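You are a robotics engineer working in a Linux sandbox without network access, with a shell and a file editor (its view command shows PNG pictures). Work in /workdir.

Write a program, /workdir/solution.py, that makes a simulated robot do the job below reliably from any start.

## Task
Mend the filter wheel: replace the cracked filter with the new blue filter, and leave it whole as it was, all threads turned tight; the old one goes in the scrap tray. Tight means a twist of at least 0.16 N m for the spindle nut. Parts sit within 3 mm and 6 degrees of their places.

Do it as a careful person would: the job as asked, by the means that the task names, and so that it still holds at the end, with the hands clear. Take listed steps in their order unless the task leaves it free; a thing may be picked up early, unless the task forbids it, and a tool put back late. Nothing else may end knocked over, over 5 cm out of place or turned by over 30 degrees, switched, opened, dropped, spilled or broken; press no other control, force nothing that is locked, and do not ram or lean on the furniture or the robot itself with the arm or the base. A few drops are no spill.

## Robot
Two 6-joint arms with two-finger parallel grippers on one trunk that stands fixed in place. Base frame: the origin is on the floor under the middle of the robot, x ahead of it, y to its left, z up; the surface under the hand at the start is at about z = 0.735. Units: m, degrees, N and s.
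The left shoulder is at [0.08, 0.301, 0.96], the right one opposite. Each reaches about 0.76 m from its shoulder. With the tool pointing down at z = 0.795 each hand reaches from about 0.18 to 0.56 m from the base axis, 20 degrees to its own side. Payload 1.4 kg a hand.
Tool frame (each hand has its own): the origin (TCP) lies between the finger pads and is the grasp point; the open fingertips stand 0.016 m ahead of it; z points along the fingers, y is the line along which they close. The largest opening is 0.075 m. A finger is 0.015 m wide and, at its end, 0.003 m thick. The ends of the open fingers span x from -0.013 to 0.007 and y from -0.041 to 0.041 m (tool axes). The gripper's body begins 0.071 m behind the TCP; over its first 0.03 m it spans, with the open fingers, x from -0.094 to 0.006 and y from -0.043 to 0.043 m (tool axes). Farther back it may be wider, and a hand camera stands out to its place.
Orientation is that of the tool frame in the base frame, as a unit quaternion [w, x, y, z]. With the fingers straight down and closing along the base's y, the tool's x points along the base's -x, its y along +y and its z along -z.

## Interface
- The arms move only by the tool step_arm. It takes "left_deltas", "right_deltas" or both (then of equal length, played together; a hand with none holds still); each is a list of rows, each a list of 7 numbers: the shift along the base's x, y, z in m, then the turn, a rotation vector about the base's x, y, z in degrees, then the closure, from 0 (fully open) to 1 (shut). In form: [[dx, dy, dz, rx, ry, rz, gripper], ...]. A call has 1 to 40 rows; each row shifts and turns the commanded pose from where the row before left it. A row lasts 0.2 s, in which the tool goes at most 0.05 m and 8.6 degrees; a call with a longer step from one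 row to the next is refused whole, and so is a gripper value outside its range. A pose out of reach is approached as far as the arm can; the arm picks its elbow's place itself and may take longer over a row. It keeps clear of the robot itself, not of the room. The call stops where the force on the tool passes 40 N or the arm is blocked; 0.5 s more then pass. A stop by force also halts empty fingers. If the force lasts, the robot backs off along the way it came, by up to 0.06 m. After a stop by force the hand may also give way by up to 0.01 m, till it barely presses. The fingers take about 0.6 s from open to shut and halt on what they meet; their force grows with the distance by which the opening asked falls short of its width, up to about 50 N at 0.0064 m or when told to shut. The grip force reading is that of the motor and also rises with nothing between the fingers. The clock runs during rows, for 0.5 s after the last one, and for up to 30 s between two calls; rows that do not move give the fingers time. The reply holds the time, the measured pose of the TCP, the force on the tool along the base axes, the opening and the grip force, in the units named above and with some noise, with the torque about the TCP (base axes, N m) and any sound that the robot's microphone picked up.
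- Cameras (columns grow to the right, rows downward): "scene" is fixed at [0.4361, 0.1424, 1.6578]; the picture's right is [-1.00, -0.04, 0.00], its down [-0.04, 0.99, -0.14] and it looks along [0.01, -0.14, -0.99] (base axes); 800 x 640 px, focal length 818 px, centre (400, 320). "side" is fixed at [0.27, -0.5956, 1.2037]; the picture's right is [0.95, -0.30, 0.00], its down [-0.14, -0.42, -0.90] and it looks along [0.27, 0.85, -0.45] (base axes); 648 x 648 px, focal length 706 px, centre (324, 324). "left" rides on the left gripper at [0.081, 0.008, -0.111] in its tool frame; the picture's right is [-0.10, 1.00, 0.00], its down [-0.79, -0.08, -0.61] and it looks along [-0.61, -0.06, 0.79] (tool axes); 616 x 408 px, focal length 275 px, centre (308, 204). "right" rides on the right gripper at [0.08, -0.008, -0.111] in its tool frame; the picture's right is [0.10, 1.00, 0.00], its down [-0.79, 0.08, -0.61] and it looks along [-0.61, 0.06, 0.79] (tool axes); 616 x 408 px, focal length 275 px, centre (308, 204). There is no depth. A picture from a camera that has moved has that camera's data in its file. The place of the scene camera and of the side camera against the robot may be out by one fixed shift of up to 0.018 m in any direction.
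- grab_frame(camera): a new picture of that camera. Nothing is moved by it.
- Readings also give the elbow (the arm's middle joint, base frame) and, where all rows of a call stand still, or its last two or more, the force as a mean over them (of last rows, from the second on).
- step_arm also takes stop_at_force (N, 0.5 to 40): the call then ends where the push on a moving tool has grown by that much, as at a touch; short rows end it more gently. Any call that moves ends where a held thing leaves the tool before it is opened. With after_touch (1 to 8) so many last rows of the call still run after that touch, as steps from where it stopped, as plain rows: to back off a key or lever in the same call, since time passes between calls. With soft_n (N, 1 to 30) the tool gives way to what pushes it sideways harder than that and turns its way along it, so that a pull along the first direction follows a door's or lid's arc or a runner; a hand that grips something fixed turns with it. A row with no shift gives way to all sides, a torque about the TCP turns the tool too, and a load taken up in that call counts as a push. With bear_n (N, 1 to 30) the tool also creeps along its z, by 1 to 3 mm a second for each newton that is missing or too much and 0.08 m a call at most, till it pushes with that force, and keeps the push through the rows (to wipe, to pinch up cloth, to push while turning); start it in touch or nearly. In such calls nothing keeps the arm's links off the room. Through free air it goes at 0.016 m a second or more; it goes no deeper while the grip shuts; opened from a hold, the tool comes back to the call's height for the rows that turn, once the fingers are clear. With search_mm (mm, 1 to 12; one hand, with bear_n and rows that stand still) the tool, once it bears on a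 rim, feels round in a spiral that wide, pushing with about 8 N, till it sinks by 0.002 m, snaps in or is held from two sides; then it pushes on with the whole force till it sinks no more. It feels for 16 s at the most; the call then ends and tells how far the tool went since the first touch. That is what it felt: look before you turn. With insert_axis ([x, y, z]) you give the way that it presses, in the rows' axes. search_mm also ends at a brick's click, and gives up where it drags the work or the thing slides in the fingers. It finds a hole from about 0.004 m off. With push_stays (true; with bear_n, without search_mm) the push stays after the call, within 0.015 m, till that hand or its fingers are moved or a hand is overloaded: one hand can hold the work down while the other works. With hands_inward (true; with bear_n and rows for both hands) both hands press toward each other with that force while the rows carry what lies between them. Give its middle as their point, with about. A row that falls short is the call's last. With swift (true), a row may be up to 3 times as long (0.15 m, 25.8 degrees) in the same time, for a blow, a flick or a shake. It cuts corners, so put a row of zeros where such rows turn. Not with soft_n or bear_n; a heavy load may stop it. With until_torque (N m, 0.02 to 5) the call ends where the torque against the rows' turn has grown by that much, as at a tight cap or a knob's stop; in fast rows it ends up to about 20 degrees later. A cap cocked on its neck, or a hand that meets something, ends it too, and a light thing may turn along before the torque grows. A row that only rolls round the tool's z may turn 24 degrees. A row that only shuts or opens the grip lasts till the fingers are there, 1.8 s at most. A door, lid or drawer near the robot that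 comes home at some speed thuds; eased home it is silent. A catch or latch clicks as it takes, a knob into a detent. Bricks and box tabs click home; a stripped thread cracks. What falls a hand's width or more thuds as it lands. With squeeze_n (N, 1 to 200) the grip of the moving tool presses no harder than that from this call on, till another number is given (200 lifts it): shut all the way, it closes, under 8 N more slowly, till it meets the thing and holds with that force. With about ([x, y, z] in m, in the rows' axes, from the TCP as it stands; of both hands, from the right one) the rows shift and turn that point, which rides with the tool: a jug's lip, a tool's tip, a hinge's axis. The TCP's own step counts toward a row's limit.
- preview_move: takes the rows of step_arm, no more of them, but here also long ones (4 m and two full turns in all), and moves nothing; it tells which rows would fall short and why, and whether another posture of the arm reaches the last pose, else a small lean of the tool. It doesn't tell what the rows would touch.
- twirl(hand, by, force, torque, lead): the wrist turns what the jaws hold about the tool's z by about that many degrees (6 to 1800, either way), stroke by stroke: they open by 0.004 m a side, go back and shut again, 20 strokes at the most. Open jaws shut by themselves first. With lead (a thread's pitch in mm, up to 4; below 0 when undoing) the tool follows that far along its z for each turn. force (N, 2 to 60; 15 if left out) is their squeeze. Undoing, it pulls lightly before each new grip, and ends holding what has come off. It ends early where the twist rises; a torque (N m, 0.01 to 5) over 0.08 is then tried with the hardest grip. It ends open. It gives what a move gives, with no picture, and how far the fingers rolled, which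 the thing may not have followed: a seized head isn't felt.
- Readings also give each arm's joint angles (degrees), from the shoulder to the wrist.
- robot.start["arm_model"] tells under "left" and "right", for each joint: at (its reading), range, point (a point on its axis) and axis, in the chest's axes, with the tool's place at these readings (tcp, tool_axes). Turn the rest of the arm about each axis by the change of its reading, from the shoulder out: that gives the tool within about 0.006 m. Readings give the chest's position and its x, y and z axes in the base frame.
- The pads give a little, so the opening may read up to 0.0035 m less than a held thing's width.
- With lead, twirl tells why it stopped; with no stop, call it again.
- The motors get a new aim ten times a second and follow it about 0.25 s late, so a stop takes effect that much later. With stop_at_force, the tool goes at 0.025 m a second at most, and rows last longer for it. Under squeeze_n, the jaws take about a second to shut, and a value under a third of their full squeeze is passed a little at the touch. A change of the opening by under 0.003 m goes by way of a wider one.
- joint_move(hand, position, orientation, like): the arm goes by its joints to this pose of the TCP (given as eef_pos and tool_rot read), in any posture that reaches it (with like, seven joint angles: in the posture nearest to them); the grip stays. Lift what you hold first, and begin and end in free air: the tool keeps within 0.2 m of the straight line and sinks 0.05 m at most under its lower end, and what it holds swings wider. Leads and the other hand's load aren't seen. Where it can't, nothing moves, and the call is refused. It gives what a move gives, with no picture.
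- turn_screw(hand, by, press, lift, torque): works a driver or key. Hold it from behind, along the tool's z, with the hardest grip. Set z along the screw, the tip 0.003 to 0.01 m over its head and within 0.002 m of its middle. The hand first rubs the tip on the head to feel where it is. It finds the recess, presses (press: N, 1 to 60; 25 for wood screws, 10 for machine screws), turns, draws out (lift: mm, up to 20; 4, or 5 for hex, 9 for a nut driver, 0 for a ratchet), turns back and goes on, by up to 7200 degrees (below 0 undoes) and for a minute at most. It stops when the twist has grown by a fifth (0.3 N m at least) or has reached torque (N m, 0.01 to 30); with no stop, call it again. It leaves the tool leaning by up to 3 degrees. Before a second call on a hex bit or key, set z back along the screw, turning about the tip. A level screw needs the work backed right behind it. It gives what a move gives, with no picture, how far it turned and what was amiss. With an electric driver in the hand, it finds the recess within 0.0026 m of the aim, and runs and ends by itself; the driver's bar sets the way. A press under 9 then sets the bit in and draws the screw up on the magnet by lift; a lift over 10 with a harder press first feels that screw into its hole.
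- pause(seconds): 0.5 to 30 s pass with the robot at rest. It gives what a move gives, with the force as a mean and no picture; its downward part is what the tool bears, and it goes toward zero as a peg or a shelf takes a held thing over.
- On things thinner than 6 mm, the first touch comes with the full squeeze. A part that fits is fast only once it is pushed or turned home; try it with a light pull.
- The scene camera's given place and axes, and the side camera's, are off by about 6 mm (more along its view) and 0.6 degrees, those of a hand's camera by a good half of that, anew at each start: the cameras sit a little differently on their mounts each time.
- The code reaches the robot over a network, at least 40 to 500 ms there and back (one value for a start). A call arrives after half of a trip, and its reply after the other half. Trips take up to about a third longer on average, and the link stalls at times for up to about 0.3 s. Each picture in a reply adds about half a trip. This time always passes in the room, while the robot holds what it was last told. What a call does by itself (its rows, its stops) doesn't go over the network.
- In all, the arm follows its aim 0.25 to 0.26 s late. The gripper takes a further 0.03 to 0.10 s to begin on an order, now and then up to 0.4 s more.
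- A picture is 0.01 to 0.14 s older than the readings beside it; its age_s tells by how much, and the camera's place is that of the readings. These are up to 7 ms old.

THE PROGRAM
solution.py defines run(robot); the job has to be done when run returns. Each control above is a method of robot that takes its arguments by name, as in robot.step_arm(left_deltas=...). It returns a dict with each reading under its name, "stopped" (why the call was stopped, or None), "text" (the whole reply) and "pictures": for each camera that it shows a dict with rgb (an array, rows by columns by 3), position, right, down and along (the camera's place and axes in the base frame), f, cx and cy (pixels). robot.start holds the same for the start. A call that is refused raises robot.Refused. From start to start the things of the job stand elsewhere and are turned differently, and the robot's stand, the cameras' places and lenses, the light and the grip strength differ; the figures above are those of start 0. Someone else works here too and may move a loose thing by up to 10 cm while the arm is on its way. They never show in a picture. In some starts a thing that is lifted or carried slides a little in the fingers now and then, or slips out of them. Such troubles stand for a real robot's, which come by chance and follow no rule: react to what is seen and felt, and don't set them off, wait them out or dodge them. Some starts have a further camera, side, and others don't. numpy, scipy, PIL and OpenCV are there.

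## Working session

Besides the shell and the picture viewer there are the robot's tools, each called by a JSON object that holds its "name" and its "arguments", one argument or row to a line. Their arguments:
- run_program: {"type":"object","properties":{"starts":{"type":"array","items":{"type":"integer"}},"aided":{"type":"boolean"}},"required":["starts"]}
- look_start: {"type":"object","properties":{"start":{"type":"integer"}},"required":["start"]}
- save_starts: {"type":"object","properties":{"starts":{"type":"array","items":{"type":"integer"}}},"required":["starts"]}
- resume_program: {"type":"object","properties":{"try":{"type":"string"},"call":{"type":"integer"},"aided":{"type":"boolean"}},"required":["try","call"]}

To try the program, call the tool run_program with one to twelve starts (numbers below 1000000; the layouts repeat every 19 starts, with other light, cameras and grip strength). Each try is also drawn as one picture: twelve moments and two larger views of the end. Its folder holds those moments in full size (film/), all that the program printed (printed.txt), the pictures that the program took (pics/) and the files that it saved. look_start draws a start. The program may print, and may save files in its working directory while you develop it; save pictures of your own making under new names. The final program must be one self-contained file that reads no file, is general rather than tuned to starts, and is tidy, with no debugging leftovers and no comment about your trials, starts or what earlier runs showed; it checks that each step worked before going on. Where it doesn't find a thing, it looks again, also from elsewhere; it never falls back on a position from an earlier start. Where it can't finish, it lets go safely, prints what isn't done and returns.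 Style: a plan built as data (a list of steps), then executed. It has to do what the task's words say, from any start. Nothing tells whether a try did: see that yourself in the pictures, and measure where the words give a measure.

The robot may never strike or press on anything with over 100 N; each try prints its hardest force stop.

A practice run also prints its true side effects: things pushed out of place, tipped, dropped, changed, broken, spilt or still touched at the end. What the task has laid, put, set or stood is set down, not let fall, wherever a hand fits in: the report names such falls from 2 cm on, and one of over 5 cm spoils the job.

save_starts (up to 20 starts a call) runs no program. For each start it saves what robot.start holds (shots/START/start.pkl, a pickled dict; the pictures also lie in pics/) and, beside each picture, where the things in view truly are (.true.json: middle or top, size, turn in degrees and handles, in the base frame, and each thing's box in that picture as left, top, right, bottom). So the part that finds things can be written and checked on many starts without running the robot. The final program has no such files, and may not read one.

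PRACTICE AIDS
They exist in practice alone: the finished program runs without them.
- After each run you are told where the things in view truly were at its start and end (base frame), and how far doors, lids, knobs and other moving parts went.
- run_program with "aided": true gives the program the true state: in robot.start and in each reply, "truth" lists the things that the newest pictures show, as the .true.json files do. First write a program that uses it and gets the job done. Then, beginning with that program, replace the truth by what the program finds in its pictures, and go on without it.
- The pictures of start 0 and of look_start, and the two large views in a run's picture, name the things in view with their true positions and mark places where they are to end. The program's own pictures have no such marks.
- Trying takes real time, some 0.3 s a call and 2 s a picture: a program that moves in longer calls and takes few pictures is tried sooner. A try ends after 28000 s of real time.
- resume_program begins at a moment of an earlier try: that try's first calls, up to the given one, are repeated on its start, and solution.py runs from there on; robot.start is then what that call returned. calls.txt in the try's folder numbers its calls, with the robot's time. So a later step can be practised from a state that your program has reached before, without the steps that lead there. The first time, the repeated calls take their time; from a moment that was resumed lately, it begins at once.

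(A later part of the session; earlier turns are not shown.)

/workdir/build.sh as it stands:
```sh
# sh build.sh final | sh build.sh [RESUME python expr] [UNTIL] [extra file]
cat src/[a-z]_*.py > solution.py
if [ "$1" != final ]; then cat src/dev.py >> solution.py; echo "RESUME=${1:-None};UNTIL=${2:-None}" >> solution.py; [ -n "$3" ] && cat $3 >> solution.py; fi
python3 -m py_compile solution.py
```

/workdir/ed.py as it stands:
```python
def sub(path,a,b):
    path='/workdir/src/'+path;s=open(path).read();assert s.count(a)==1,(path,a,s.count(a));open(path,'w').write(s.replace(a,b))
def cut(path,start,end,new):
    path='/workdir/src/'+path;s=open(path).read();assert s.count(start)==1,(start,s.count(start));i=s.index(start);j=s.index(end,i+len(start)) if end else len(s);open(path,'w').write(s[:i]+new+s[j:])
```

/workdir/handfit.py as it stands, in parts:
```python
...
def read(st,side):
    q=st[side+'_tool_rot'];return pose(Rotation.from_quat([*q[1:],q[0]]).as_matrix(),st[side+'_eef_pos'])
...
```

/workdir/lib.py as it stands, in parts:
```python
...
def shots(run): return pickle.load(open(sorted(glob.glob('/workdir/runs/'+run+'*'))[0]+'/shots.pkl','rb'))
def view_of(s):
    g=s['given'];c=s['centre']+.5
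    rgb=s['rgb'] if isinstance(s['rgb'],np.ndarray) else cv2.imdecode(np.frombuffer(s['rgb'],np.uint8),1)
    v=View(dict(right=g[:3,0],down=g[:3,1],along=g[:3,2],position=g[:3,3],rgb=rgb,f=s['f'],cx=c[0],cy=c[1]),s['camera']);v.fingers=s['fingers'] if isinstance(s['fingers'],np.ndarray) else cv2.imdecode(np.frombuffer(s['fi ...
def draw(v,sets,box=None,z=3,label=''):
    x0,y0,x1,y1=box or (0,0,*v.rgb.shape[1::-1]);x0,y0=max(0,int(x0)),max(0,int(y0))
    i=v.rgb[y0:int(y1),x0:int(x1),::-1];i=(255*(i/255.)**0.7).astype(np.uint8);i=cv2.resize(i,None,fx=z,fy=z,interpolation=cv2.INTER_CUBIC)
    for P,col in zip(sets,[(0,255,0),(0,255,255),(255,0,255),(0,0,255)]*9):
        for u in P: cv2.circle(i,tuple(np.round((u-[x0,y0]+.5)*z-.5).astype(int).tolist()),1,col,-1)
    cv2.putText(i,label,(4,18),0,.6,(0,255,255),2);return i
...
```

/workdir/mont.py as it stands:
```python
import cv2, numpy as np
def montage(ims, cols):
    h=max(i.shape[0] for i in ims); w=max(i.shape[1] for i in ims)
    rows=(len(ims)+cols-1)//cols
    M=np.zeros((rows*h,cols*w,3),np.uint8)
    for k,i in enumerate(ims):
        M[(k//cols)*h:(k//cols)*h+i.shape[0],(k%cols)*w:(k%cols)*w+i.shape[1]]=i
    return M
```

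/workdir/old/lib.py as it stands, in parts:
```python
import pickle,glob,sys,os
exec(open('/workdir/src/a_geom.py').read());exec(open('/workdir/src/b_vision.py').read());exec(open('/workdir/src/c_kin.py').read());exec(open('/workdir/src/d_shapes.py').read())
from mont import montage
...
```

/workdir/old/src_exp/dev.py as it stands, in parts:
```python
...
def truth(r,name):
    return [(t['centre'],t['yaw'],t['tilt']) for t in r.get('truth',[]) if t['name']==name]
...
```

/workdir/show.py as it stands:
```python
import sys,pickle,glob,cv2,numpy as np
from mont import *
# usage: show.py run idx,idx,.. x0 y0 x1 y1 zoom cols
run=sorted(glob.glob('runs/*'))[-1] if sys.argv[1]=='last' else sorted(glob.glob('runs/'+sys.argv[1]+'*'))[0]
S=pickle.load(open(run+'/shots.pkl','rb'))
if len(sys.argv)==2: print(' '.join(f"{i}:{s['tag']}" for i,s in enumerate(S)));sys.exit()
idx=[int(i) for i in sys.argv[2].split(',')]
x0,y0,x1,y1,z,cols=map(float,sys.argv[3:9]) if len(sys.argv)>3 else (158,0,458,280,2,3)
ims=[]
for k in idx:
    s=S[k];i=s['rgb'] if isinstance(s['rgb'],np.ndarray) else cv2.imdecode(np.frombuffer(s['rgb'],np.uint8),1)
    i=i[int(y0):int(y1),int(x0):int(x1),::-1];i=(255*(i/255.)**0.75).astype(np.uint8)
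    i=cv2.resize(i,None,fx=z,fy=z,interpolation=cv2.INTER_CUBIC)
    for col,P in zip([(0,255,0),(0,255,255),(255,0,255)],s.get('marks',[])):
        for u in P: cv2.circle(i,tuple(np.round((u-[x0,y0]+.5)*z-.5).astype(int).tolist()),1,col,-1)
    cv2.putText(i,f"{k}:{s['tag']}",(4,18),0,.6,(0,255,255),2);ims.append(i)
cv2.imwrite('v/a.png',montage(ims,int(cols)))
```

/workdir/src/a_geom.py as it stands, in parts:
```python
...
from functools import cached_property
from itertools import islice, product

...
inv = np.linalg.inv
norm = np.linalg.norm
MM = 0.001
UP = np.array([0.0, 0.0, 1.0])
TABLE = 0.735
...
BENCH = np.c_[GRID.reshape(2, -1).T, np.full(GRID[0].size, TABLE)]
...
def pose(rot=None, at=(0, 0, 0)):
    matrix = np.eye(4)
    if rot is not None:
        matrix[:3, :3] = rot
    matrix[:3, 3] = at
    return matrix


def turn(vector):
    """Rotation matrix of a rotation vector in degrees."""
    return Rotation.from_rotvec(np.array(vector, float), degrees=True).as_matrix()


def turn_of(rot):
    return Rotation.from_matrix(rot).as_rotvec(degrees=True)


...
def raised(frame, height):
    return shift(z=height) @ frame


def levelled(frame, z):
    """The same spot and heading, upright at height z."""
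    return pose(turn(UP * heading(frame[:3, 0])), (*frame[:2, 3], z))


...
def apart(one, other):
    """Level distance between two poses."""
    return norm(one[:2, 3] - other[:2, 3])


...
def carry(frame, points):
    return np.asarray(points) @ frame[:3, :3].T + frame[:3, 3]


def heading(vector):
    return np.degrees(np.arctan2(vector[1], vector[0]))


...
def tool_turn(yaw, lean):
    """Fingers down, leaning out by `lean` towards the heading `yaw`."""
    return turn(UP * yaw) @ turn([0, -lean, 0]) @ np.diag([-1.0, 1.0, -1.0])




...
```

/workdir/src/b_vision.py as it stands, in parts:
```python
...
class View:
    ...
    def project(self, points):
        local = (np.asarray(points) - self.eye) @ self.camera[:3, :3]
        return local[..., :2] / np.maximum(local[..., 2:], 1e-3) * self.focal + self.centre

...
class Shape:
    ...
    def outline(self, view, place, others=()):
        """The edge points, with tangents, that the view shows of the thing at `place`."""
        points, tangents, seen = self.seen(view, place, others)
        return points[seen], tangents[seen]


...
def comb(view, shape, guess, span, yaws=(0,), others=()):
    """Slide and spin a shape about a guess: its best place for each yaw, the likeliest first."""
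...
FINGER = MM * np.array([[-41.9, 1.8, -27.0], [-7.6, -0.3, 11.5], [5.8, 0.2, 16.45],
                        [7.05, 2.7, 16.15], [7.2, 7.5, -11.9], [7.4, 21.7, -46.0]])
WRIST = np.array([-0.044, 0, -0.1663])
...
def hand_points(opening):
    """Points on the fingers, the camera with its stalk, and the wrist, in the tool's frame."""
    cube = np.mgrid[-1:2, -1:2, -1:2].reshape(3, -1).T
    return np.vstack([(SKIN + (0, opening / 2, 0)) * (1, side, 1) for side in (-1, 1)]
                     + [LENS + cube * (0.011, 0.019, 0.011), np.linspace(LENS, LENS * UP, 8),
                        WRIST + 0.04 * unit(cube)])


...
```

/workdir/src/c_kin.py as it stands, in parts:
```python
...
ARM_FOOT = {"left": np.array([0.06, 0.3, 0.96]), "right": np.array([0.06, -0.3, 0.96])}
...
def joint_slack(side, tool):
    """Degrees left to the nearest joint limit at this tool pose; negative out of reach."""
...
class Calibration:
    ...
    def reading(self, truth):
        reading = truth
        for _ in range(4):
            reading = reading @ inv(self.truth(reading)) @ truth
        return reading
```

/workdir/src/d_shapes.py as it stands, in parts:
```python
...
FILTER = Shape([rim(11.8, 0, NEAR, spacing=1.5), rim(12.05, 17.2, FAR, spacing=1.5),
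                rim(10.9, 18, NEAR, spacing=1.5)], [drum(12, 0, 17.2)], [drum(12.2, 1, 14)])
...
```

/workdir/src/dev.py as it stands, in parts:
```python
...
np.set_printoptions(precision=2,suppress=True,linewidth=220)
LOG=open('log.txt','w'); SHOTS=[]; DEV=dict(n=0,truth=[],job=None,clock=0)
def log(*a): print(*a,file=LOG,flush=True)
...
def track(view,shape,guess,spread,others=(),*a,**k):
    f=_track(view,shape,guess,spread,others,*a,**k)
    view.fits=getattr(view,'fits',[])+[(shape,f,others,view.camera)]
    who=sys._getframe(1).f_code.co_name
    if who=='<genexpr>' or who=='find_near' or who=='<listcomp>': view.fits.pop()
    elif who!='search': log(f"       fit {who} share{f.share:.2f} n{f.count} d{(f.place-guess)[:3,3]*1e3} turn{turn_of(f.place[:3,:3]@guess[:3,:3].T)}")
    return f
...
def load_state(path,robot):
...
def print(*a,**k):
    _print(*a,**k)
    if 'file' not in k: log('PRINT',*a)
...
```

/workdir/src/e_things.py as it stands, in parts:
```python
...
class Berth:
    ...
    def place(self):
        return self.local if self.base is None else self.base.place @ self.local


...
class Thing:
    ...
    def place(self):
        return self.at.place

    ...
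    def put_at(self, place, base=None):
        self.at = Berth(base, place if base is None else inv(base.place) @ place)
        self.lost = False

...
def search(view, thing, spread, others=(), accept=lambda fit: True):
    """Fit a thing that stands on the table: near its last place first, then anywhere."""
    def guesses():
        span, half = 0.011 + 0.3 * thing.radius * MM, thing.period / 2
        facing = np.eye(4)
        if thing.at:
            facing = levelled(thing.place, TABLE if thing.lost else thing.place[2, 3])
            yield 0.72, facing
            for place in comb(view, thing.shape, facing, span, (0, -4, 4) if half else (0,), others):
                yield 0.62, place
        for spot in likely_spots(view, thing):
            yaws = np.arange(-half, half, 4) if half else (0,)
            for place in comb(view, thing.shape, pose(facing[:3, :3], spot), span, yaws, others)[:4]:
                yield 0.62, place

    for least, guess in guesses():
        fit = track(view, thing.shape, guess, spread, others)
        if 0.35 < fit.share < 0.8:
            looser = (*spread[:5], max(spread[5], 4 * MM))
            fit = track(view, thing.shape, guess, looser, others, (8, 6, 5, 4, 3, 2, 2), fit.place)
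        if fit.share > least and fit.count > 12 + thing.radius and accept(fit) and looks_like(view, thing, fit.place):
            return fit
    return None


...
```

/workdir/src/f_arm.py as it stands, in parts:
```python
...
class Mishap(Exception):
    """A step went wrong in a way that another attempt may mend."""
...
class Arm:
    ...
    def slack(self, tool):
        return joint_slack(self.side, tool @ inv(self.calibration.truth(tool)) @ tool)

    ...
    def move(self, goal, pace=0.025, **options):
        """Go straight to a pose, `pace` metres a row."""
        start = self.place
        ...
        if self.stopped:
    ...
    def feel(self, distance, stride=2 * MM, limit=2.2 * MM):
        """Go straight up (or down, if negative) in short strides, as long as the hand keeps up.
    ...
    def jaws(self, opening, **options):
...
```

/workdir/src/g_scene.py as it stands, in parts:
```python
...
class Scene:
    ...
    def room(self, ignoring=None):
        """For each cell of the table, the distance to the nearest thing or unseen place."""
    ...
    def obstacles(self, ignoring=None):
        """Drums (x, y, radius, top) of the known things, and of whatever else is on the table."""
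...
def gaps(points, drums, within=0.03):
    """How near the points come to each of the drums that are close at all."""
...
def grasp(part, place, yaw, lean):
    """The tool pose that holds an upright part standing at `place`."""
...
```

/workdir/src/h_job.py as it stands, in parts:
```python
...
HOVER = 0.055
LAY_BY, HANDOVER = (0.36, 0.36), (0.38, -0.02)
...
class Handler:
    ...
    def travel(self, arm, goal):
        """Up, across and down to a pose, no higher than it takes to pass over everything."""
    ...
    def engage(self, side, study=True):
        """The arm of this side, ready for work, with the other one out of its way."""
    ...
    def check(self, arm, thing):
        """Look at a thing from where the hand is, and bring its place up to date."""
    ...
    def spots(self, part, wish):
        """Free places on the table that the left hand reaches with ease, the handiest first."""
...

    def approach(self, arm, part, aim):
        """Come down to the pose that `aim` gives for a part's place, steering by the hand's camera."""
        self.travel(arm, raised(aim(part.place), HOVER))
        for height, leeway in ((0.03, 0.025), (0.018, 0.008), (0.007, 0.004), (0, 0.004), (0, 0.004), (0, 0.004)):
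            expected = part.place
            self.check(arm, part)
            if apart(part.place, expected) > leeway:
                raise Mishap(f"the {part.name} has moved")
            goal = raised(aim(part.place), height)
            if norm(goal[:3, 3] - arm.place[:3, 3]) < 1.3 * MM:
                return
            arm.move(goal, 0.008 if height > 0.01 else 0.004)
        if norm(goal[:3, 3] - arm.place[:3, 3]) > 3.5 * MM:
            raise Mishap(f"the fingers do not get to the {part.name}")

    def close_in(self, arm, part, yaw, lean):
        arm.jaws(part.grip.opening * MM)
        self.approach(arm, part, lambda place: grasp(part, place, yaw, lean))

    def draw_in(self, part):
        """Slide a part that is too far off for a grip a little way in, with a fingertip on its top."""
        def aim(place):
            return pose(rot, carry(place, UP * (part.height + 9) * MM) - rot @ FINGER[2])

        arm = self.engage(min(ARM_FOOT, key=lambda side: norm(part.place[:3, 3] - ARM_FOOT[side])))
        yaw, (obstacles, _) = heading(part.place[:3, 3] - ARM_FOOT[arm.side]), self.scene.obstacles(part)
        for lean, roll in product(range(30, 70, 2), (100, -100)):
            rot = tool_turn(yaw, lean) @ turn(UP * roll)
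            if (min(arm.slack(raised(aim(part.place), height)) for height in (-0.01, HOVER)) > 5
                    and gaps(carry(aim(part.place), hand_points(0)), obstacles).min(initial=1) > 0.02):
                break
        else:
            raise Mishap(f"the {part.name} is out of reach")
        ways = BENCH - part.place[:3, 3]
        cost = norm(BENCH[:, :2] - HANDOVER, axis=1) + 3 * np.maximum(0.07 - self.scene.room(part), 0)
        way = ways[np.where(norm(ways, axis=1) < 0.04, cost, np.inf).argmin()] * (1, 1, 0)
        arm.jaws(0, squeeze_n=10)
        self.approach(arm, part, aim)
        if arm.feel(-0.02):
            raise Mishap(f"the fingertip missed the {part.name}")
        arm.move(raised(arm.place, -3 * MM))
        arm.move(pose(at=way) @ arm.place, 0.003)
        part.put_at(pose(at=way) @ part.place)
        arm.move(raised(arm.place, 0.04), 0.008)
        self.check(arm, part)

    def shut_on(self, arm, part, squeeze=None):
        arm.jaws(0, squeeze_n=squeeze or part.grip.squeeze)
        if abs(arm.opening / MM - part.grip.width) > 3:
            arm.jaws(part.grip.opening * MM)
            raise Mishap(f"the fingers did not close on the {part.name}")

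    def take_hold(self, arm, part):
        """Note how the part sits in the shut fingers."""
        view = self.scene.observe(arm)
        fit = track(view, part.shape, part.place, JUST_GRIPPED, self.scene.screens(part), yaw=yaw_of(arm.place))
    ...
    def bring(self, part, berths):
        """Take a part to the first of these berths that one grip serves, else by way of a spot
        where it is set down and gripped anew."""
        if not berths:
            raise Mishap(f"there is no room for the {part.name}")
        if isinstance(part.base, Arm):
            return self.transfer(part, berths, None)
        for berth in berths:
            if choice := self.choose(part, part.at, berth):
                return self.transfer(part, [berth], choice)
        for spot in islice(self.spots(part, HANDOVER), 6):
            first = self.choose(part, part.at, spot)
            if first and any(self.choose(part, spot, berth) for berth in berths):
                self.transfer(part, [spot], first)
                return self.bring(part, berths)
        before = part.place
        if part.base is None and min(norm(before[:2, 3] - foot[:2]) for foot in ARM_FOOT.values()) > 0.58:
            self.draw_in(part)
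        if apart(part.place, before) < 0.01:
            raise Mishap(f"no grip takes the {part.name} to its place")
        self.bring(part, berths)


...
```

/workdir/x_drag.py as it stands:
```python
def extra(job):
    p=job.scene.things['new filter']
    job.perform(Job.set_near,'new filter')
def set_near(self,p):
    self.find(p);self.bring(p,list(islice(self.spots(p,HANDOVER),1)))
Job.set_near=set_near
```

{"name": "run_program", "arguments": {
  "starts": [5],
  "aided": true
}}

```text
start 5: the program ran to its end; ended at 25 s after 16 calls; force stops 0; side effects: none; picture: runs/022_start5/film.png
truly, at the start (base frame, m): filter module middle [0.541, 0.162, 0.786], turned -86.0 degrees; blue filter middle [0.76, 0.084, 0.744], turned 83.0 degrees; baffle ring middle [0.496, 0.159, 0.786], turned -86.0 degrees; teal filter middle [0.521, 0.121, 0.776], turned -86.0 degrees; baffle ring middle [0.521, 0.121, 0.786], turned -86.0 degrees; green filter middle [0.566, 0.124, 0.776], turned -86.0 degrees; baffle ring middle [0.566, 0.124, 0.786], turned -86.0 degrees; yellow filter middle [0.586, 0.165, 0.776], turned -86.0 degrees; baffle ring middle [0.586, 0.165, 0.786], turned -86.0 degrees; red filter middle [0.561, 0.202, 0.776], turned -86.0 degrees; baffle ring middle [0.561, 0.202, 0.786], turned -86.0 degrees; purple filter middle [0.516, 0.199, 0.776], turned -86.0 degrees; baffle ring middle [0.516, 0.199, 0.786], turned -86.0 degrees; wheel cover middle [0.541, 0.162, 0.801], turned -86.0 degrees; belt pulley middle [0.541, 0.162, 0.818], turned -86.0 degrees; spindle nut middle [0.541, 0.162, 0.834], turned -86.0 degrees
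truly, at the end (base frame, m): filter module middle [0.541, 0.162, 0.786], turned -86.0 degrees; blue filter middle [0.76, 0.084, 0.744], turned 83.0 degrees; baffle ring middle [0.496, 0.159, 0.786], turned -86.0 degrees; teal filter middle [0.521, 0.121, 0.776], turned -86.0 degrees; baffle ring middle [0.521, 0.121, 0.786], turned -86.0 degrees; green filter middle [0.566, 0.124, 0.776], turned -86.0 degrees; baffle ring middle [0.566, 0.124, 0.786], turned -86.0 degrees; yellow filter middle [0.586, 0.165, 0.776], turned -86.0 degrees; baffle ring middle [0.586, 0.165, 0.786], turned -86.0 degrees; red filter middle [0.561, 0.202, 0.776], turned -86.0 degrees; baffle ring middle [0.561, 0.202, 0.786], turned -86.0 degrees; purple filter middle [0.516, 0.199, 0.776], turned -86.0 degrees; baffle ring middle [0.516, 0.199, 0.786], turned -86.0 degrees; wheel cover middle [0.541, 0.162, 0.801], turned -86.0 degrees; belt pulley middle [0.541, 0.162, 0.818], turned -86.0 degrees; spindle nut middle [0.541, 0.162, 0.834], turned -86.0 degrees
set near new filter: the new filter is out of reach
set near new filter: the new filter is out of reach
set near new filter: the new filter is out of reach
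Done t=25 calls=16 pics=4
```

```bash
cd /workdir && cat > t3.py <<'EOF'
from lib import *
exec(open('src/dev.py').read().replace("open('log.txt','w')","open('/dev/null','w')"))
class R: start=None
job=load_state('runs/022_start5/state_1.pkl',R());part=job.scene.things['new filter'];arm=job.arms['left']
print(part.place[:3,3]*1e3,(arm.calibration.truth(pose(tool_turn(-17,55),(.75,.09,.77)))[:3,3]-(.75,.09,.77))*1e3,arm.calibration.weights[:6]*2.5)
yaw,(ob,_)=heading(part.place[:3,3]-ARM_FOOT['left']),job.scene.obstacles(part)
for lean,roll in product(range(50,76,3),(100,-100)):
    rot=tool_turn(yaw,lean)@turn(UP*roll);a=pose(rot,carry(part.place,UP*27*MM)-rot@FINGER[2])
    print(lean,roll,[round(float(arm.slack(raised(a,h))),1) for h in(-.01,HOVER)],round(gaps(carry(a,hand_points(0)),ob).min(initial=1)*1e3),carry(a,WRIST)*1e3)
EOF
python3 t3.py
```

```text
[756.27  81.21 733.37] [-9.23 -2.22 17.62] [ 0.9  -1.47 -0.68 -2.89  0.59 -3.82]
50 100 [-26.0, -24.3] 43 [602.6   78.13 871.06]
50 -100 [-27.7, -26.1] 37 [632.25 171.63 871.36]
53 100 [-18.5, -15.5] 36 [597.27  79.8  863.29]
53 -100 [-20.2, -17.3] 31 [626.9  173.31 863.6 ]
56 100 [-12.1, 0.5] 27 [592.33  81.36 855.23]
56 -100 [-13.8, -2.2] 27 [621.94 174.87 855.55]
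59 100 [1.5, 5.9] 18 [587.79  82.78 846.91]
59 -100 [-0.5, 4.8] 18 [617.39 176.3  847.25]
62 100 [4.9, 9.0] 9 [583.68  84.07 838.35]
62 -100 [3.7, 8.1] 9 [613.26 177.59 838.7 ]
65 100 [6.8, 11.1] 7 [580.01  85.23 829.59]
65 -100 [5.9, 10.4] -1 [609.57 178.75 829.94]
68 100 [8.0, 12.6] 4 [576.77  86.24 820.63]
68 -100 [7.1, 12.0] -7 [606.32 179.78 820.99]
71 100 [8.5, 13.7] -5 [573.99  87.12 811.5 ]
71 -100 [7.7, 13.0] -8 [603.52 180.66 811.88]
74 100 [8.6, 14.3] -8 [571.67  87.85 802.24]
74 -100 [7.7, 13.7] -14 [601.17 181.39 802.62]
```

```bash
cd /workdir && cat > p2.py <<'EOF'
from ed import *
J='h_job.py'
cut(J,'''        def aim(place):
            return pose(rot, carry''','''        ways = BENCH''','''        def aim(place, rot):
            return pose(rot, carry(place, UP * (part.height + 9) * MM) - rot @ FINGER[2])

        def ease(rot):
            slack = min(arm.slack(raised(aim(part.place, rot), height)) for height in (-0.01, HOVER))
            gap = gaps(carry(aim(part.place, rot), hand_points(0)), obstacles).min(initial=0.03)
            return min(slack / 8, gap / 0.025, 1)

        arm = self.engage(min(ARM_FOOT, key=lambda side: norm(part.place[:3, 3] - ARM_FOOT[side])))
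        yaw, (obstacles, _) = heading(part.place[:3, 3] - ARM_FOOT[arm.side]), self.scene.obstacles(part)
        rolled = max((tool_turn(yaw, lean) @ turn(UP * roll) for lean in range(30, 70) for roll in (100, -100)),
                     key=ease)
        if ease(rolled) < 0.15:
            raise Mishap(f"the {part.name} is out of reach")
''')
sub(J,"self.approach(arm, part, aim)","self.approach(arm, part, lambda place: aim(place, rolled))")
sub('a_geom.py','import islice, product','import islice')
EOF
python3 p2.py && sh build.sh None 1 x_drag.py
```

```text
(no output)
```

{"name": "run_program", "arguments": {
  "starts": [5],
  "aided": true
}}

```text
start 5: the program ran to its end; ended at 113 s after 39 calls; force stops 0; side effects: none; picture: runs/023_start5/film.png
truly, at the start (base frame, m): filter module middle [0.541, 0.162, 0.786], turned -86.0 degrees; blue filter middle [0.76, 0.084, 0.744], turned 83.0 degrees; baffle ring middle [0.496, 0.159, 0.786], turned -86.0 degrees; teal filter middle [0.521, 0.121, 0.776], turned -86.0 degrees; baffle ring middle [0.521, 0.121, 0.786], turned -86.0 degrees; green filter middle [0.566, 0.124, 0.776], turned -86.0 degrees; baffle ring middle [0.566, 0.124, 0.786], turned -86.0 degrees; yellow filter middle [0.586, 0.165, 0.776], turned -86.0 degrees; baffle ring middle [0.586, 0.165, 0.786], turned -86.0 degrees; red filter middle [0.561, 0.202, 0.776], turned -86.0 degrees; baffle ring middle [0.561, 0.202, 0.786], turned -86.0 degrees; purple filter middle [0.516, 0.199, 0.776], turned -86.0 degrees; baffle ring middle [0.516, 0.199, 0.786], turned -86.0 degrees; wheel cover middle [0.541, 0.162, 0.801], turned -86.0 degrees; belt pulley middle [0.541, 0.162, 0.818], turned -86.0 degrees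; spindle nut middle [0.541, 0.162, 0.834], turned -86.0 degrees
truly, at the end (base frame, m): filter module middle [0.541, 0.162, 0.786], turned -86.0 degrees; blue filter middle [0.76, 0.084, 0.744], turned 83.0 degrees; baffle ring middle [0.496, 0.159, 0.786], turned -86.0 degrees; teal filter middle [0.521, 0.121, 0.776], turned -86.0 degrees; baffle ring middle [0.521, 0.121, 0.786], turned -86.0 degrees; green filter middle [0.566, 0.124, 0.776], turned -86.0 degrees; baffle ring middle [0.566, 0.124, 0.786], turned -86.0 degrees; yellow filter middle [0.586, 0.165, 0.776], turned -86.0 degrees; baffle ring middle [0.586, 0.165, 0.786], turned -86.0 degrees; red filter middle [0.561, 0.202, 0.776], turned -86.0 degrees; baffle ring middle [0.561, 0.202, 0.786], turned -86.0 degrees; purple filter middle [0.516, 0.199, 0.776], turned -86.0 degrees; baffle ring middle [0.516, 0.199, 0.786], turned -86.0 degrees; wheel cover middle [0.541, 0.162, 0.801], turned -86.0 degrees; belt pulley middle [0.541, 0.162, 0.818], turned -86.0 degrees; spindle nut middle [0.541, 0.162, 0.834], turned -86.0 degrees
set near new filter: the new filter has moved
set near new filter: the new filter has moved
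set near new filter: the new filter has moved
Done t=113 calls=39 pics=12
```

```bash
cd /workdir && tail -n +27 runs/023_start5/log.txt | sed -E 's/ +/ /g' | cut -c1-170; python3 show.py 023_start5 4,5,6,7 0 0 616 408 1.2 2
```

```text
 choose new filter [0.76 0.08]->[0.37 0.02]: None 3.0s
 choose new filter [0.76 0.08]->[0.41 0.01]: None 2.8s
 choose new filter [0.76 0.08]->[ 0.36 -0.06]: None 2.0s
 choose new filter [0.76 0.08]->[0.33 0.02]: None 3.1s
 17 t49 l jaws n1 cmd[0. 0. 0.] got[-0.74 0.3 0.23] at[-264.96 257.24 245.19] y0 l0 F[ 0.5 0.9 -0.2] Mz-0.03 w0.0
 18 t55 l travel n24 cmd[ 468.17 -338.67 -181.43] got[ 470.18 -337.29 -156.95] at[205.23 -80.06 88.24] y-128 l61 F[ 9.9 -3.7 -2.3] Mz0.07 w0.0
 19 look#5 left approach
 new filter share0.65 n53 tries3 d[ -6.37 9.67 -16.49] turn[-0.87 -0.46 0.01]
 20 t57 l approach n6 cmd[ -8.16 9.92 -42.16] got[ -8.67 10.19 -43.24] at[196.55 -69.87 45. ] y-127 l61 F[-3. 0.2 1.6] Mz0.05 w0.0
 21 look#6 left approach
 new filter share0.80 n56 tries4 d[17.11 -8.77 21.54] turn[0.61 0.52 0. ]
PRINT set near new filter: the new filter has moved
 22 t59 l jaws n1 cmd[0. 0. 0.] got[ 0.09 -0.2 0.2 ] at[196.65 -70.07 45.2 ] y-127 l61 F[-3.5 1.8 1.5] Mz-0.01 w34.0
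 23 t62 l recover n14 cmd[ 1.46 -0.6 69.71] got[-0.81 1.08 68.08] at[195.84 -68.99 113.28] y-127 l61 F[ 3.8 -1.5 -1.3] Mz0.02 w34.0
 choose new filter [0.77 0.08]->[ 0.38 -0.02]: None 1.8s
 choose new filter [0.77 0.08]->[ 0.38 -0.02]: None 1.7s
 choose new filter [0.77 0.08]->[ 0.34 -0.02]: None 2.0s
 choose new filter [0.77 0.08]->[0.37 0.02]: None 1.9s
 choose new filter [0.77 0.08]->[0.41 0.01]: None 2.3s
 choose new filter [0.77 0.08]->[ 0.36 -0.06]: None 1.5s
 choose new filter [0.77 0.08]->[0.33 0.02]: None 2.9s
 24 t80 l jaws n1 cmd[0. 0. 0.] got[ 0.21 -0.21 1.07] at[196.05 -69.2 114.35] y-127 l61 F[ 1.5 0.5 -0.4] Mz-0.04 w0.0
 25 t80 l travel n2 cmd[ 19.17 -10.69 -25.11] got[ 18.41 -10.3 -24.05] at[214.45 -79.5 90.3 ] y-132 l67 F[-1.3 0.8 2.1] Mz-0.03 w0.0
 26 look#7 left approach
 new filter share0.74 n59 tries3 d[-4.86 -0.66 -6.65] turn[-0.22 -0.93 0.47]
 27 t82 l approach n4 cmd[ -5.4 -0.03 -31.42] got[ -4.95 0.09 -31.6 ] at[209.5 -79.41 58.7 ] y-134 l69 F[-3.3 1.9 1.9] Mz-0.02 w0.0
 28 look#8 left approach
 new filter share0.84 n67 tries2 d[ 5.09 -3.56 5.54] turn[ 0.83 -0.79 0.15]
 29 t84 l approach n2 cmd[ 5.12 -4.09 -6.57] got[ 5.16 -3.8 -6.94] at[214.66 -83.21 51.77] y-132 l68 F[10.3 -3.8 -3.9] Mz0.01 w0.0
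 30 look#9 left approach
 new filter share0.82 n66 tries2 d[ -4.45 3.24 -10.36] turn[ 1.13 -0.36 0.18]
PRINT set near new filter: the new filter has moved
 31 t85 l jaws n1 cmd[0. 0. 0.] got[-0.19 0.09 -0.8 ] at[214.47 -83.12 50.97] y-132 l68 F[ 3.9 -1.2 -1.2] Mz0.00 w33.9
 32 t89 l recover n15 cmd[ 1.34 -0.57 69.83] got[ 1.38 0.14 70.73] at[215.85 -82.98 121.7 ] y-133 l68 F[ 1.6 -0.2 -2.7] Mz0.02 w33.9
 choose new filter [0.76 0.08]->[ 0.38 -0.02]: None 2.2s
 choose new filter [0.76 0.08]->[ 0.38 -0.02]: None 2.2s
 choose new filter [0.76 0.08]->[ 0.34 -0.02]: None 2.8s
 choose new filter [0.76 0.08]->[0.37 0.02]: None 2.5s
 choose new filter [0.76 0.08]->[0.41 0.01]: None 2.2s
 choose new filter [0.76 0.08]->[ 0.36 -0.06]: None 2.0s
 choose new filter [0.76 0.08]->[0.33 0.02]: None 2.9s
 33 t109 l jaws n1 cmd[0. 0. 0.] got[ 0.07 -0.39 1.31] at[215.92 -83.37 123.01] y-133 l68 F[ 0.1 0.7 -0.3] Mz-0.01 w0.1
 34 t110 l travel n2 cmd[ -6.78 3.79 -42.75] got[ -5.29 4.1 -42.51] at[210.63 -79.26 80.49] y-130 l65 F[-8.3 3.8 1.9] Mz0.00 w0.1
 35 look#10 left approach
 new filter share0.86 n69 tries3 d[ 6.06 0.7 11.51] turn[ 1.16 -0.19 0.02]
 36 t111 l approach n2 cmd[ 5.9 -0.44 -14.52] got[ 4.29 -0.4 -18.49] at[214.93 -79.67 62.01] y-129 l64 F[ 9.9 -3.3 -3.4] Mz0.01 w0.1
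 37 look#11 left approach
 new filter share0.78 n62 tries3 d[ -5.6 2.35 -14.92] turn[ 0.7 -0.7 0.75]
 38 t113 l approach n3 cmd[ -4.36 2.7 -22.59] got[ -3.66 1.84 -16.43] at[211.27 -77.83 45.57] y-131 l66 F[ 6.4 -2.9 -2.7] Mz0.06 w0.1
 39 look#12 left approach
 new filter share0.85 n68 tries4 d[ 7.8 -3.3 15.73] turn[ 0.87 -0.81 0.07]
PRINT set near new filter: the new filter has moved
PRINT Done t=113 calls=39 pics=12
```

View /workdir/v/a.png

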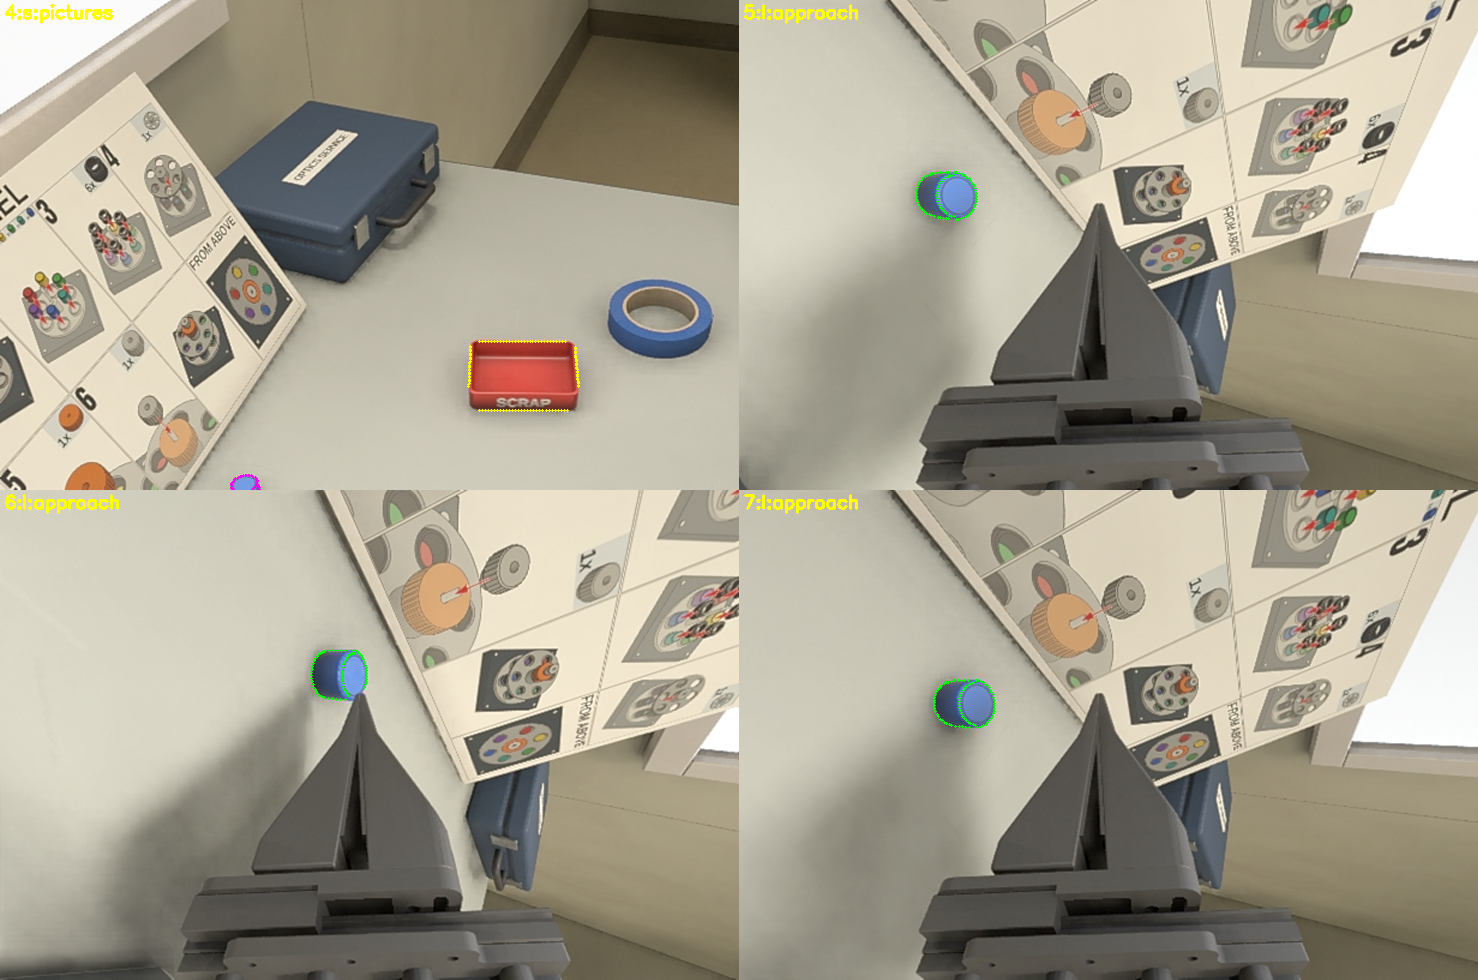

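```bash
cd /workdir && cat > t3.py <<'EOF'
from lib import *
S=shots('023_start5');ims=[]
for i in range(5,13):
    s=S[i];v=view_of(s);P=S[i+1]['places']['new filter'][0] if i<12 else s['places']['new filter'][0]
    P=levelled(P,P[2,3]);o=f"{i} tool{s['tool'][:3,3]*1e3}"
    res=[]
    for k in(.88,.94,1,1.06,1.12):
        c=carry(P,UP*.009);g=pose(P[:3,:3],v.eye+(c-v.eye)*k-UP*.009)
        for st in comb(v,FILTER,g,.012)[:1]:
            f=track(v,FILTER,st,(4,4,1,.02,.02,.02),(),(4,3,3,2,2,2));res.append(f)
    f=max(res,key=lambda f:f.share)
    print(o,' '.join(f"{r.share:.2f}@{norm(r.place[:3,3]-v.eye)*1e3:.0f}" for r in res),f.place[:3,3]*1e3,turn_of(f.place[:3,:3]@P[:3,:3].T))
    U=v.project(carry(f.place,FILTER.outline(v,f.place)[0]));c=U.mean(0)
    ims.append(draw(v,[U],(c[0]-36,c[1]-36,c[0]+36,c[1]+36),5,str(i)))
cv2.imwrite('v/a.png',montage(ims,4))
EOF
python3 t3.py
```

```text
5 tool[741.07  80.48 823.24] 0.80@207 0.82@207 0.80@207 0.80@207 0.81@207 [750.08  90.36 717.06] [-4.29 -2.01 -0.  ]
6 tool[732.4   90.67 780.  ] 0.72@165 0.82@180 0.82@180 0.83@180 0.82@180 [768.46  79.93 736.89] [-6.89 -1.8   0.  ]
7 tool[750.3   81.04 825.3 ] 0.68@192 0.82@198 0.82@198 0.81@198 0.81@198 [762.14  81.02 731.96] [-4.25 -1.45 -0.  ]
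8 tool[745.35  81.13 793.7 ] 0.67@167 0.81@177 0.89@174 0.81@177 0.79@177 [766.35  79.37 738.37] [ 4.24 -0.04  0.  ]
9 tool[750.5   77.33 786.77] 0.62@166 0.72@173 0.81@172 0.93@172 0.73@173 [763.89  80.07 725.28] [ 2.41 -1.11 -0.  ]
10 tool[746.48  81.27 815.49] 0.80@190 0.80@190 0.89@189 0.82@190 0.65@192 [768.37  82.68 738.88] [ 4.84  1.54 -0.  ]
11 tool[750.77  80.87 797.01] 0.65@174 0.91@182 0.91@182 0.91@182 0.91@182 [763.56  83.85 723.83] [-4.33 -4.33  0.  ]
12 tool[747.11  82.71 780.57] 0.41@164 0.38@168 0.40@168 0.40@168 0.26@220 [764.71  88.73 732.28] [-4.08 -4.19 -0.  ]
```

View /workdir/v/a.png

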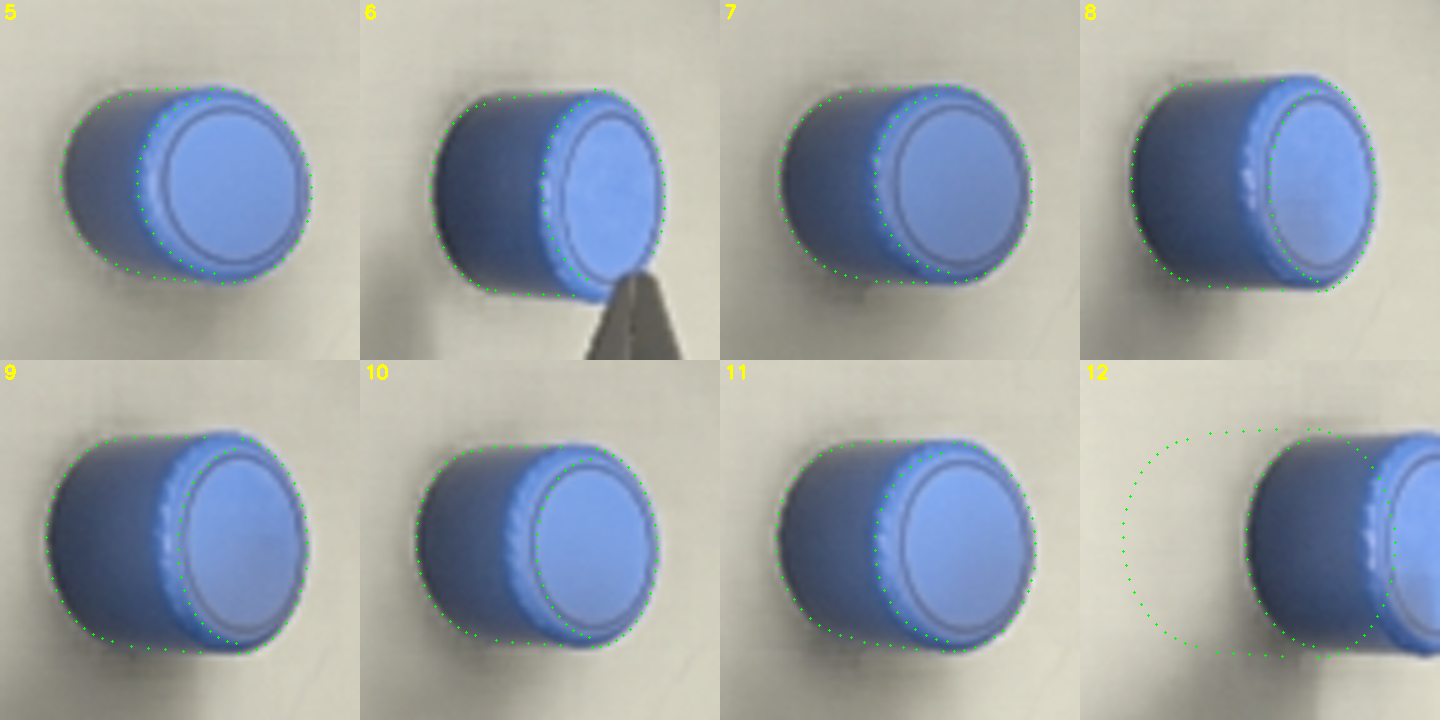

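```bash
cd /workdir && cat > t4.py <<'EOF'
from lib import *
exec(open('src/dev.py').read().replace("open('log.txt','w')","open('/dev/null','w')"))
class R: start=None
job=load_state('runs/023_start5/state_1.pkl',R());cal=job.arms['left'].calibration
S=shots('023_start5')
for i in range(5,13):
    s=S[i];r=cal.reading(s['tool']);m=inv(r)@s['given'];print(i,r[:3,3]*1e3,m[:3,3]*1e3,turn_of(m[:3,:3]),(s['tool']-r)[:3,3]*1e3,turn_of(s['tool'][:3,:3]@r[:3,:3].T),round(joint_slack('left',r),1))
EOF
python3 t4.py; head -c 1500 runs/023_start5/calls.txt | tail -c 600; python3 - <<'EOF'
import pickle
s=pickle.load(open('/workdir/shots/0/start.pkl','rb'))
print(s['arm_model']['left'])
EOF
```

```text
5 [752.1  79.  804.1] [  81.      7.18 -110.86] [-28.59 -31.19  91.78] [-11.03   1.48  19.14] [-5.15 -3.55  2.48] 7.9
6 [742.4  89.7 761.3] [  81.04    7.29 -110.91] [-28.49 -31.42  91.79] [-10.     0.97  18.7 ] [-5.1  -3.57  2.48] 11.5
7 [762.3  78.9 805.3] [  81.74    8.33 -111.31] [-28.77 -30.98  91.86] [-12.     2.14  20.  ] [-5.27 -3.53  2.11] 8.1
8 [756.9  79.3 773.8] [  81.66    7.05 -110.61] [-28.43 -31.45  91.8 ] [-11.55   1.82  19.9 ] [-5.31 -3.5   2.  ] 9.4
9 [761.9  75.5 766.8] [  81.26    7.71 -111.11] [-28.54 -31.43  91.81] [-11.4    1.83  19.96] [-5.32 -3.53  2.08] 4.7
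10 [757.9  79.5 795.9] [  81.26    7.39 -111.14] [-28.52 -31.36  91.78] [-11.42   1.77  19.59] [-5.24 -3.56  2.26] 7.8
11 [761.9  79.1 777.3] [  81.32    7.21 -110.76] [-28.51 -31.41  91.82] [-11.13   1.77  19.71] [-5.2  -3.54  2.29] 4.2
12 [758.   81.1 760.9] [  81.18    6.8  -110.94] [-28.41 -31.48  91.68] [-10.89   1.61  19.67] [-5.22 -3.52  2.2 ] 6.4
0 16.4 s grab_frame
11 18.3 s step_arm
12 18.5 s grab_frame
13 21.4 s step_arm
14 21.6 s grab_frame
15 25.0 s step_arm
16 25.2 s grab_frame
17 49.4 s step_arm
18 55.1 s step_arm
19 55.3 s grab_frame
20 57.3 s step_arm
21 57.5 s grab_frame
22 58.8 s step_arm
23 62.3 s step_arm
24 79.5 s step_arm
25 80.5 s step_arm
26 80.7 s grab_frame
27 82.3 s step_arm
28 82.5 s grab_frame
29 83.8 s step_arm
30 84.0 s grab_frame
31 85.2 s step_arm
32 88.9 s step_arm
33 108.6 s step_arm
34 109.6 s step_arm
35 109.8 s grab_frame
36 111.0 s step_arm
37 111.2 s grab_frame
38 112.8 s step_arm
39 113.0 s grab_frame
{'at': [-3.14, 9.51, 0.0, 91.27, 79.25, 90.22, -3.36], 'range': [[-148.0, 173.0], [-88.0, 118.0], [0.0, 0.0], [2.0, 175.0], [-88.0, 88.0], [2.0, 178.0], [-118.0, 118.0]], 'point': [[0.06, 0.3, -0.0409], [0.08, 0.3011, 0.0], [0.08, 0.3011, 0.0], [0.1235, 0.3035, 0.2604], [0.3751, 0.3173, 0.2735], [0.4145, 0.3194, 0.1994], [0.375, 0.3174, 0.1642]], 'axis': [[0.0, 0.0, -1.0], [-0.0548, 0.9985, 0.0], [0.0, 0.0, 0.0], [-0.0548, 0.9985, 0.0], [-0.0548, 0.9985, 0.0], [0.9985, 0.0548, -0.0007], [0.0009, -0.0038, 1.0]], 'slides': [False, False, False, False, False, False, False], 'tcp': [0.3309, 0.3181, 0.0332], 'tool_axes': [[-1.0, 0.0039, 0.0009], [0.0039, 1.0, 0.0038], [-0.0009, 0.0038, -1.0]]}
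```

```bash
cd /workdir && cat > t4.py <<'EOF'
from lib import *
from scipy.optimize import least_squares
S=shots('023_start5');V={i:view_of(S[i]) for i in range(5,13)};sift=cv2.SIFT_create(contrastThreshold=.02)
K={i:sift.detectAndCompute(cv2.resize(cv2.cvtColor(v.rgb,cv2.COLOR_RGB2GRAY),None,fx=2,fy=2),cv2.resize(1-v.fingers,None,fx=2,fy=2)) for i,v in V.items()}
for a,b in((5,6),(5,7),(7,8),(8,9),(9,10),(10,11),(11,12)):
    M=[m for m,n in cv2.BFMatcher().knnMatch(K[a][1],K[b][1],2) if m.distance<.7*n.distance]
    p=np.array([K[a][0][m.queryIdx].pt for m in M])/2-.25;q=np.array([K[b][0][m.trainIdx].pt for m in M])/2-.25
    k=np.array([[V[a].focal,0,V[a].centre[0]],[0,V[a].focal,V[a].centre[1]],[0,0,1]])
    H,inl=cv2.findHomography(p,q,cv2.RANSAC,.8);n,Rs,Ts,Ns=cv2.decomposeHomographyMat(H,k)
    Ra=V[a].camera[:3,:3];best=min(range(n),key=lambda j:norm(Ra@Ns[j].ravel()-np.array([.8,.3,-.5])))
    Rb=Ra@Rs[best].T;t=-Rb@Ts[best].ravel()
    print(a,b,inl.sum(),'normal',Ra@Ns[best].ravel(),'rot true',turn_of(Rb@Ra.T),'read',turn_of(V[b].camera[:3,:3]@Ra.T),'t/d*200',t*200,'read',(V[b].eye-V[a].eye)*1e3)
EOF
python3 t4.py
```

```text
5 6 221 normal [ 0.84  0.05 -0.54] rot true [1.28 3.17 0.02] read [-0.03 -0.01  0.13] t/d*200 [-18.66  15.05 -62.97] read [ -8.9   10.11 -43.3 ]
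5 7 534 normal [ 0.85  0.04 -0.53] rot true [-0.94 -3.53  0.15] read [-1.75 -5.72  0.09] t/d*200 [ -3.29   8.72 -20.72] read [ 2.36  2.51 -6.59]
7 8 403 normal [ 0.86  0.05 -0.51] rot true [-0.06 -0.63 -0.08] read [-0.64 -1.66 -0.02] t/d*200 [ -9.49   2.45 -41.89] read [ -6.68   0.8  -34.46]
8 9 556 normal [ 0.9   0.08 -0.43] rot true [-0.08 -0.26  0.24] read [0.56 1.17 0.31] t/d*200 [ 7.59 -5.72  5.64] read [ 5.87 -4.74 -4.71]
9 10 562 normal [ 0.86  0.05 -0.51] rot true [ 1.35  4.33 -0.16] read [0.81 2.81 0.06] t/d*200 [-2.47  0.23 27.18] read [-0.98  2.98 33.03]
10 11 591 normal [ 0.84  0.3  -0.44] rot true [-0.35 -1.22  0.03] read [-0.21  0.44 -0.38] t/d*200 [ 7.95 -2.81 -6.77] read [  5.43   0.21 -18.38]
11 12 473 normal [ 0.86  0.04 -0.51] rot true [0.32 0.6  0.05] read [-0.29 -1.31 -0.07] t/d*200 [-11.16   4.6  -34.59] read [ -5.05   2.25 -18.26]
```

```bash
cd /workdir && cat > p2.py <<'EOF'
from ed import *
J='h_job.py'
cut(J,'    def approach(','    def shut_on(','''    def close_in(self, arm, part, yaw, lean):
        """Bring the open fingers round a part, steering by the hand's camera."""
        arm.jaws(part.grip.opening * MM)
        self.travel(arm, raised(grasp(part, part.place, yaw, lean), HOVER))
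        for height, leeway in ((0.03, 0.025), (0.018, 0.009), (0.007, 0.006), (0, 0.005), (0, 0.005), (0, 0.005)):
            expected = part.place
            self.check(arm, part)
            if apart(part.place, expected) > leeway:
                raise Mishap(f"the {part.name} has moved")
            goal = raised(grasp(part, part.place, yaw, lean), height)
            if norm(goal[:3, 3] - arm.place[:3, 3]) < 1.3 * MM:
                return
            arm.move(goal, 0.008 if height > 0.01 else 0.004)
        if norm(goal[:3, 3] - arm.place[:3, 3]) > 3.5 * MM:
            raise Mishap(f"the fingers do not get round the {part.name}")

    def draw_in(self, part):
        """Slide a part that is too far off for a grip a little way in, with a fingertip on its top."""
        def touch(rot, height):
            return pose(rot, part.place[:3, 3] + UP * (part.height * MM + height) - rot @ FINGER[2])

        def ease(rot):
            slack = min(arm.slack(touch(rot, height)) for height in (0, HOVER))
            return min(slack / 8, gaps(carry(touch(rot, 0), hand_points(0)), obstacles).min(initial=1) / 0.02, 1)

        arm = self.engage(min(ARM_FOOT, key=lambda side: norm(part.place[:3, 3] - ARM_FOOT[side])))
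        yaw, (obstacles, _) = heading(part.place[:3, 3] - ARM_FOOT[arm.side]), self.scene.obstacles(part)
        rolled = max((tool_turn(yaw, lean) @ turn(UP * roll) for lean in range(30, 70) for roll in (100, -100)),
                     key=ease)
        if ease(rolled) < 0.1:
            raise Mishap(f"the {part.name} is out of reach")
        ways = (BENCH - part.place[:3, 3]) * (1, 1, 0)
        cost = norm(BENCH[:, :2] - HANDOVER, axis=1) + 3 * np.maximum(0.07 - self.scene.room(part), 0)
        way = ways[np.where(norm(ways, axis=1) < 0.045, cost, np.inf).argmin()]
        arm.jaws(0, squeeze_n=10)
        self.travel(arm, touch(rolled, HOVER))
        for height in (0.04, 0.025, 0.022):
            self.check(arm, part)
            arm.move(touch(rolled, height), 0.008)
        if arm.feel(-0.045, limit=3 * MM):
            raise Mishap(f"the fingertip missed the {part.name}")
        arm.move(pose(at=way) @ arm.place, 0.002, bear_n=4, insert_axis=[0.0, 0.0, -1.0])
        part.put_at(levelled(pose(at=way) @ part.place, TABLE))
        arm.move(raised(arm.place, 0.05), 0.008)
        self.check(arm, part)

''')
sub('e_things.py','''        if 0.35 < fit.share < 0.8:
            looser = (*spread[:5], max(spread[5], 4 * MM))
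            fit = track(view, thing.shape, guess, looser, others, (8, 6, 5, 4, 3, 2, 2), fit.place)
''','''        for enough, height in ((0.8, spread[5]), (least, spread[5] + 3 * MM)):
            if 0.35 < fit.share <= enough:
                fit = track(view, thing.shape, guess, (*spread[:5], height), others, (8, 6, 5, 4, 3, 2, 2), fit.place)
''')
sub(J,'''        for spot in islice(self.spots(part, HANDOVER), 6):''','''        for spot in islice(self.spots(part, HANDOVER), 4):''')
EOF
python3 p2.py && sh build.sh None 1 x_drag.py
```

```text
(no output)
```

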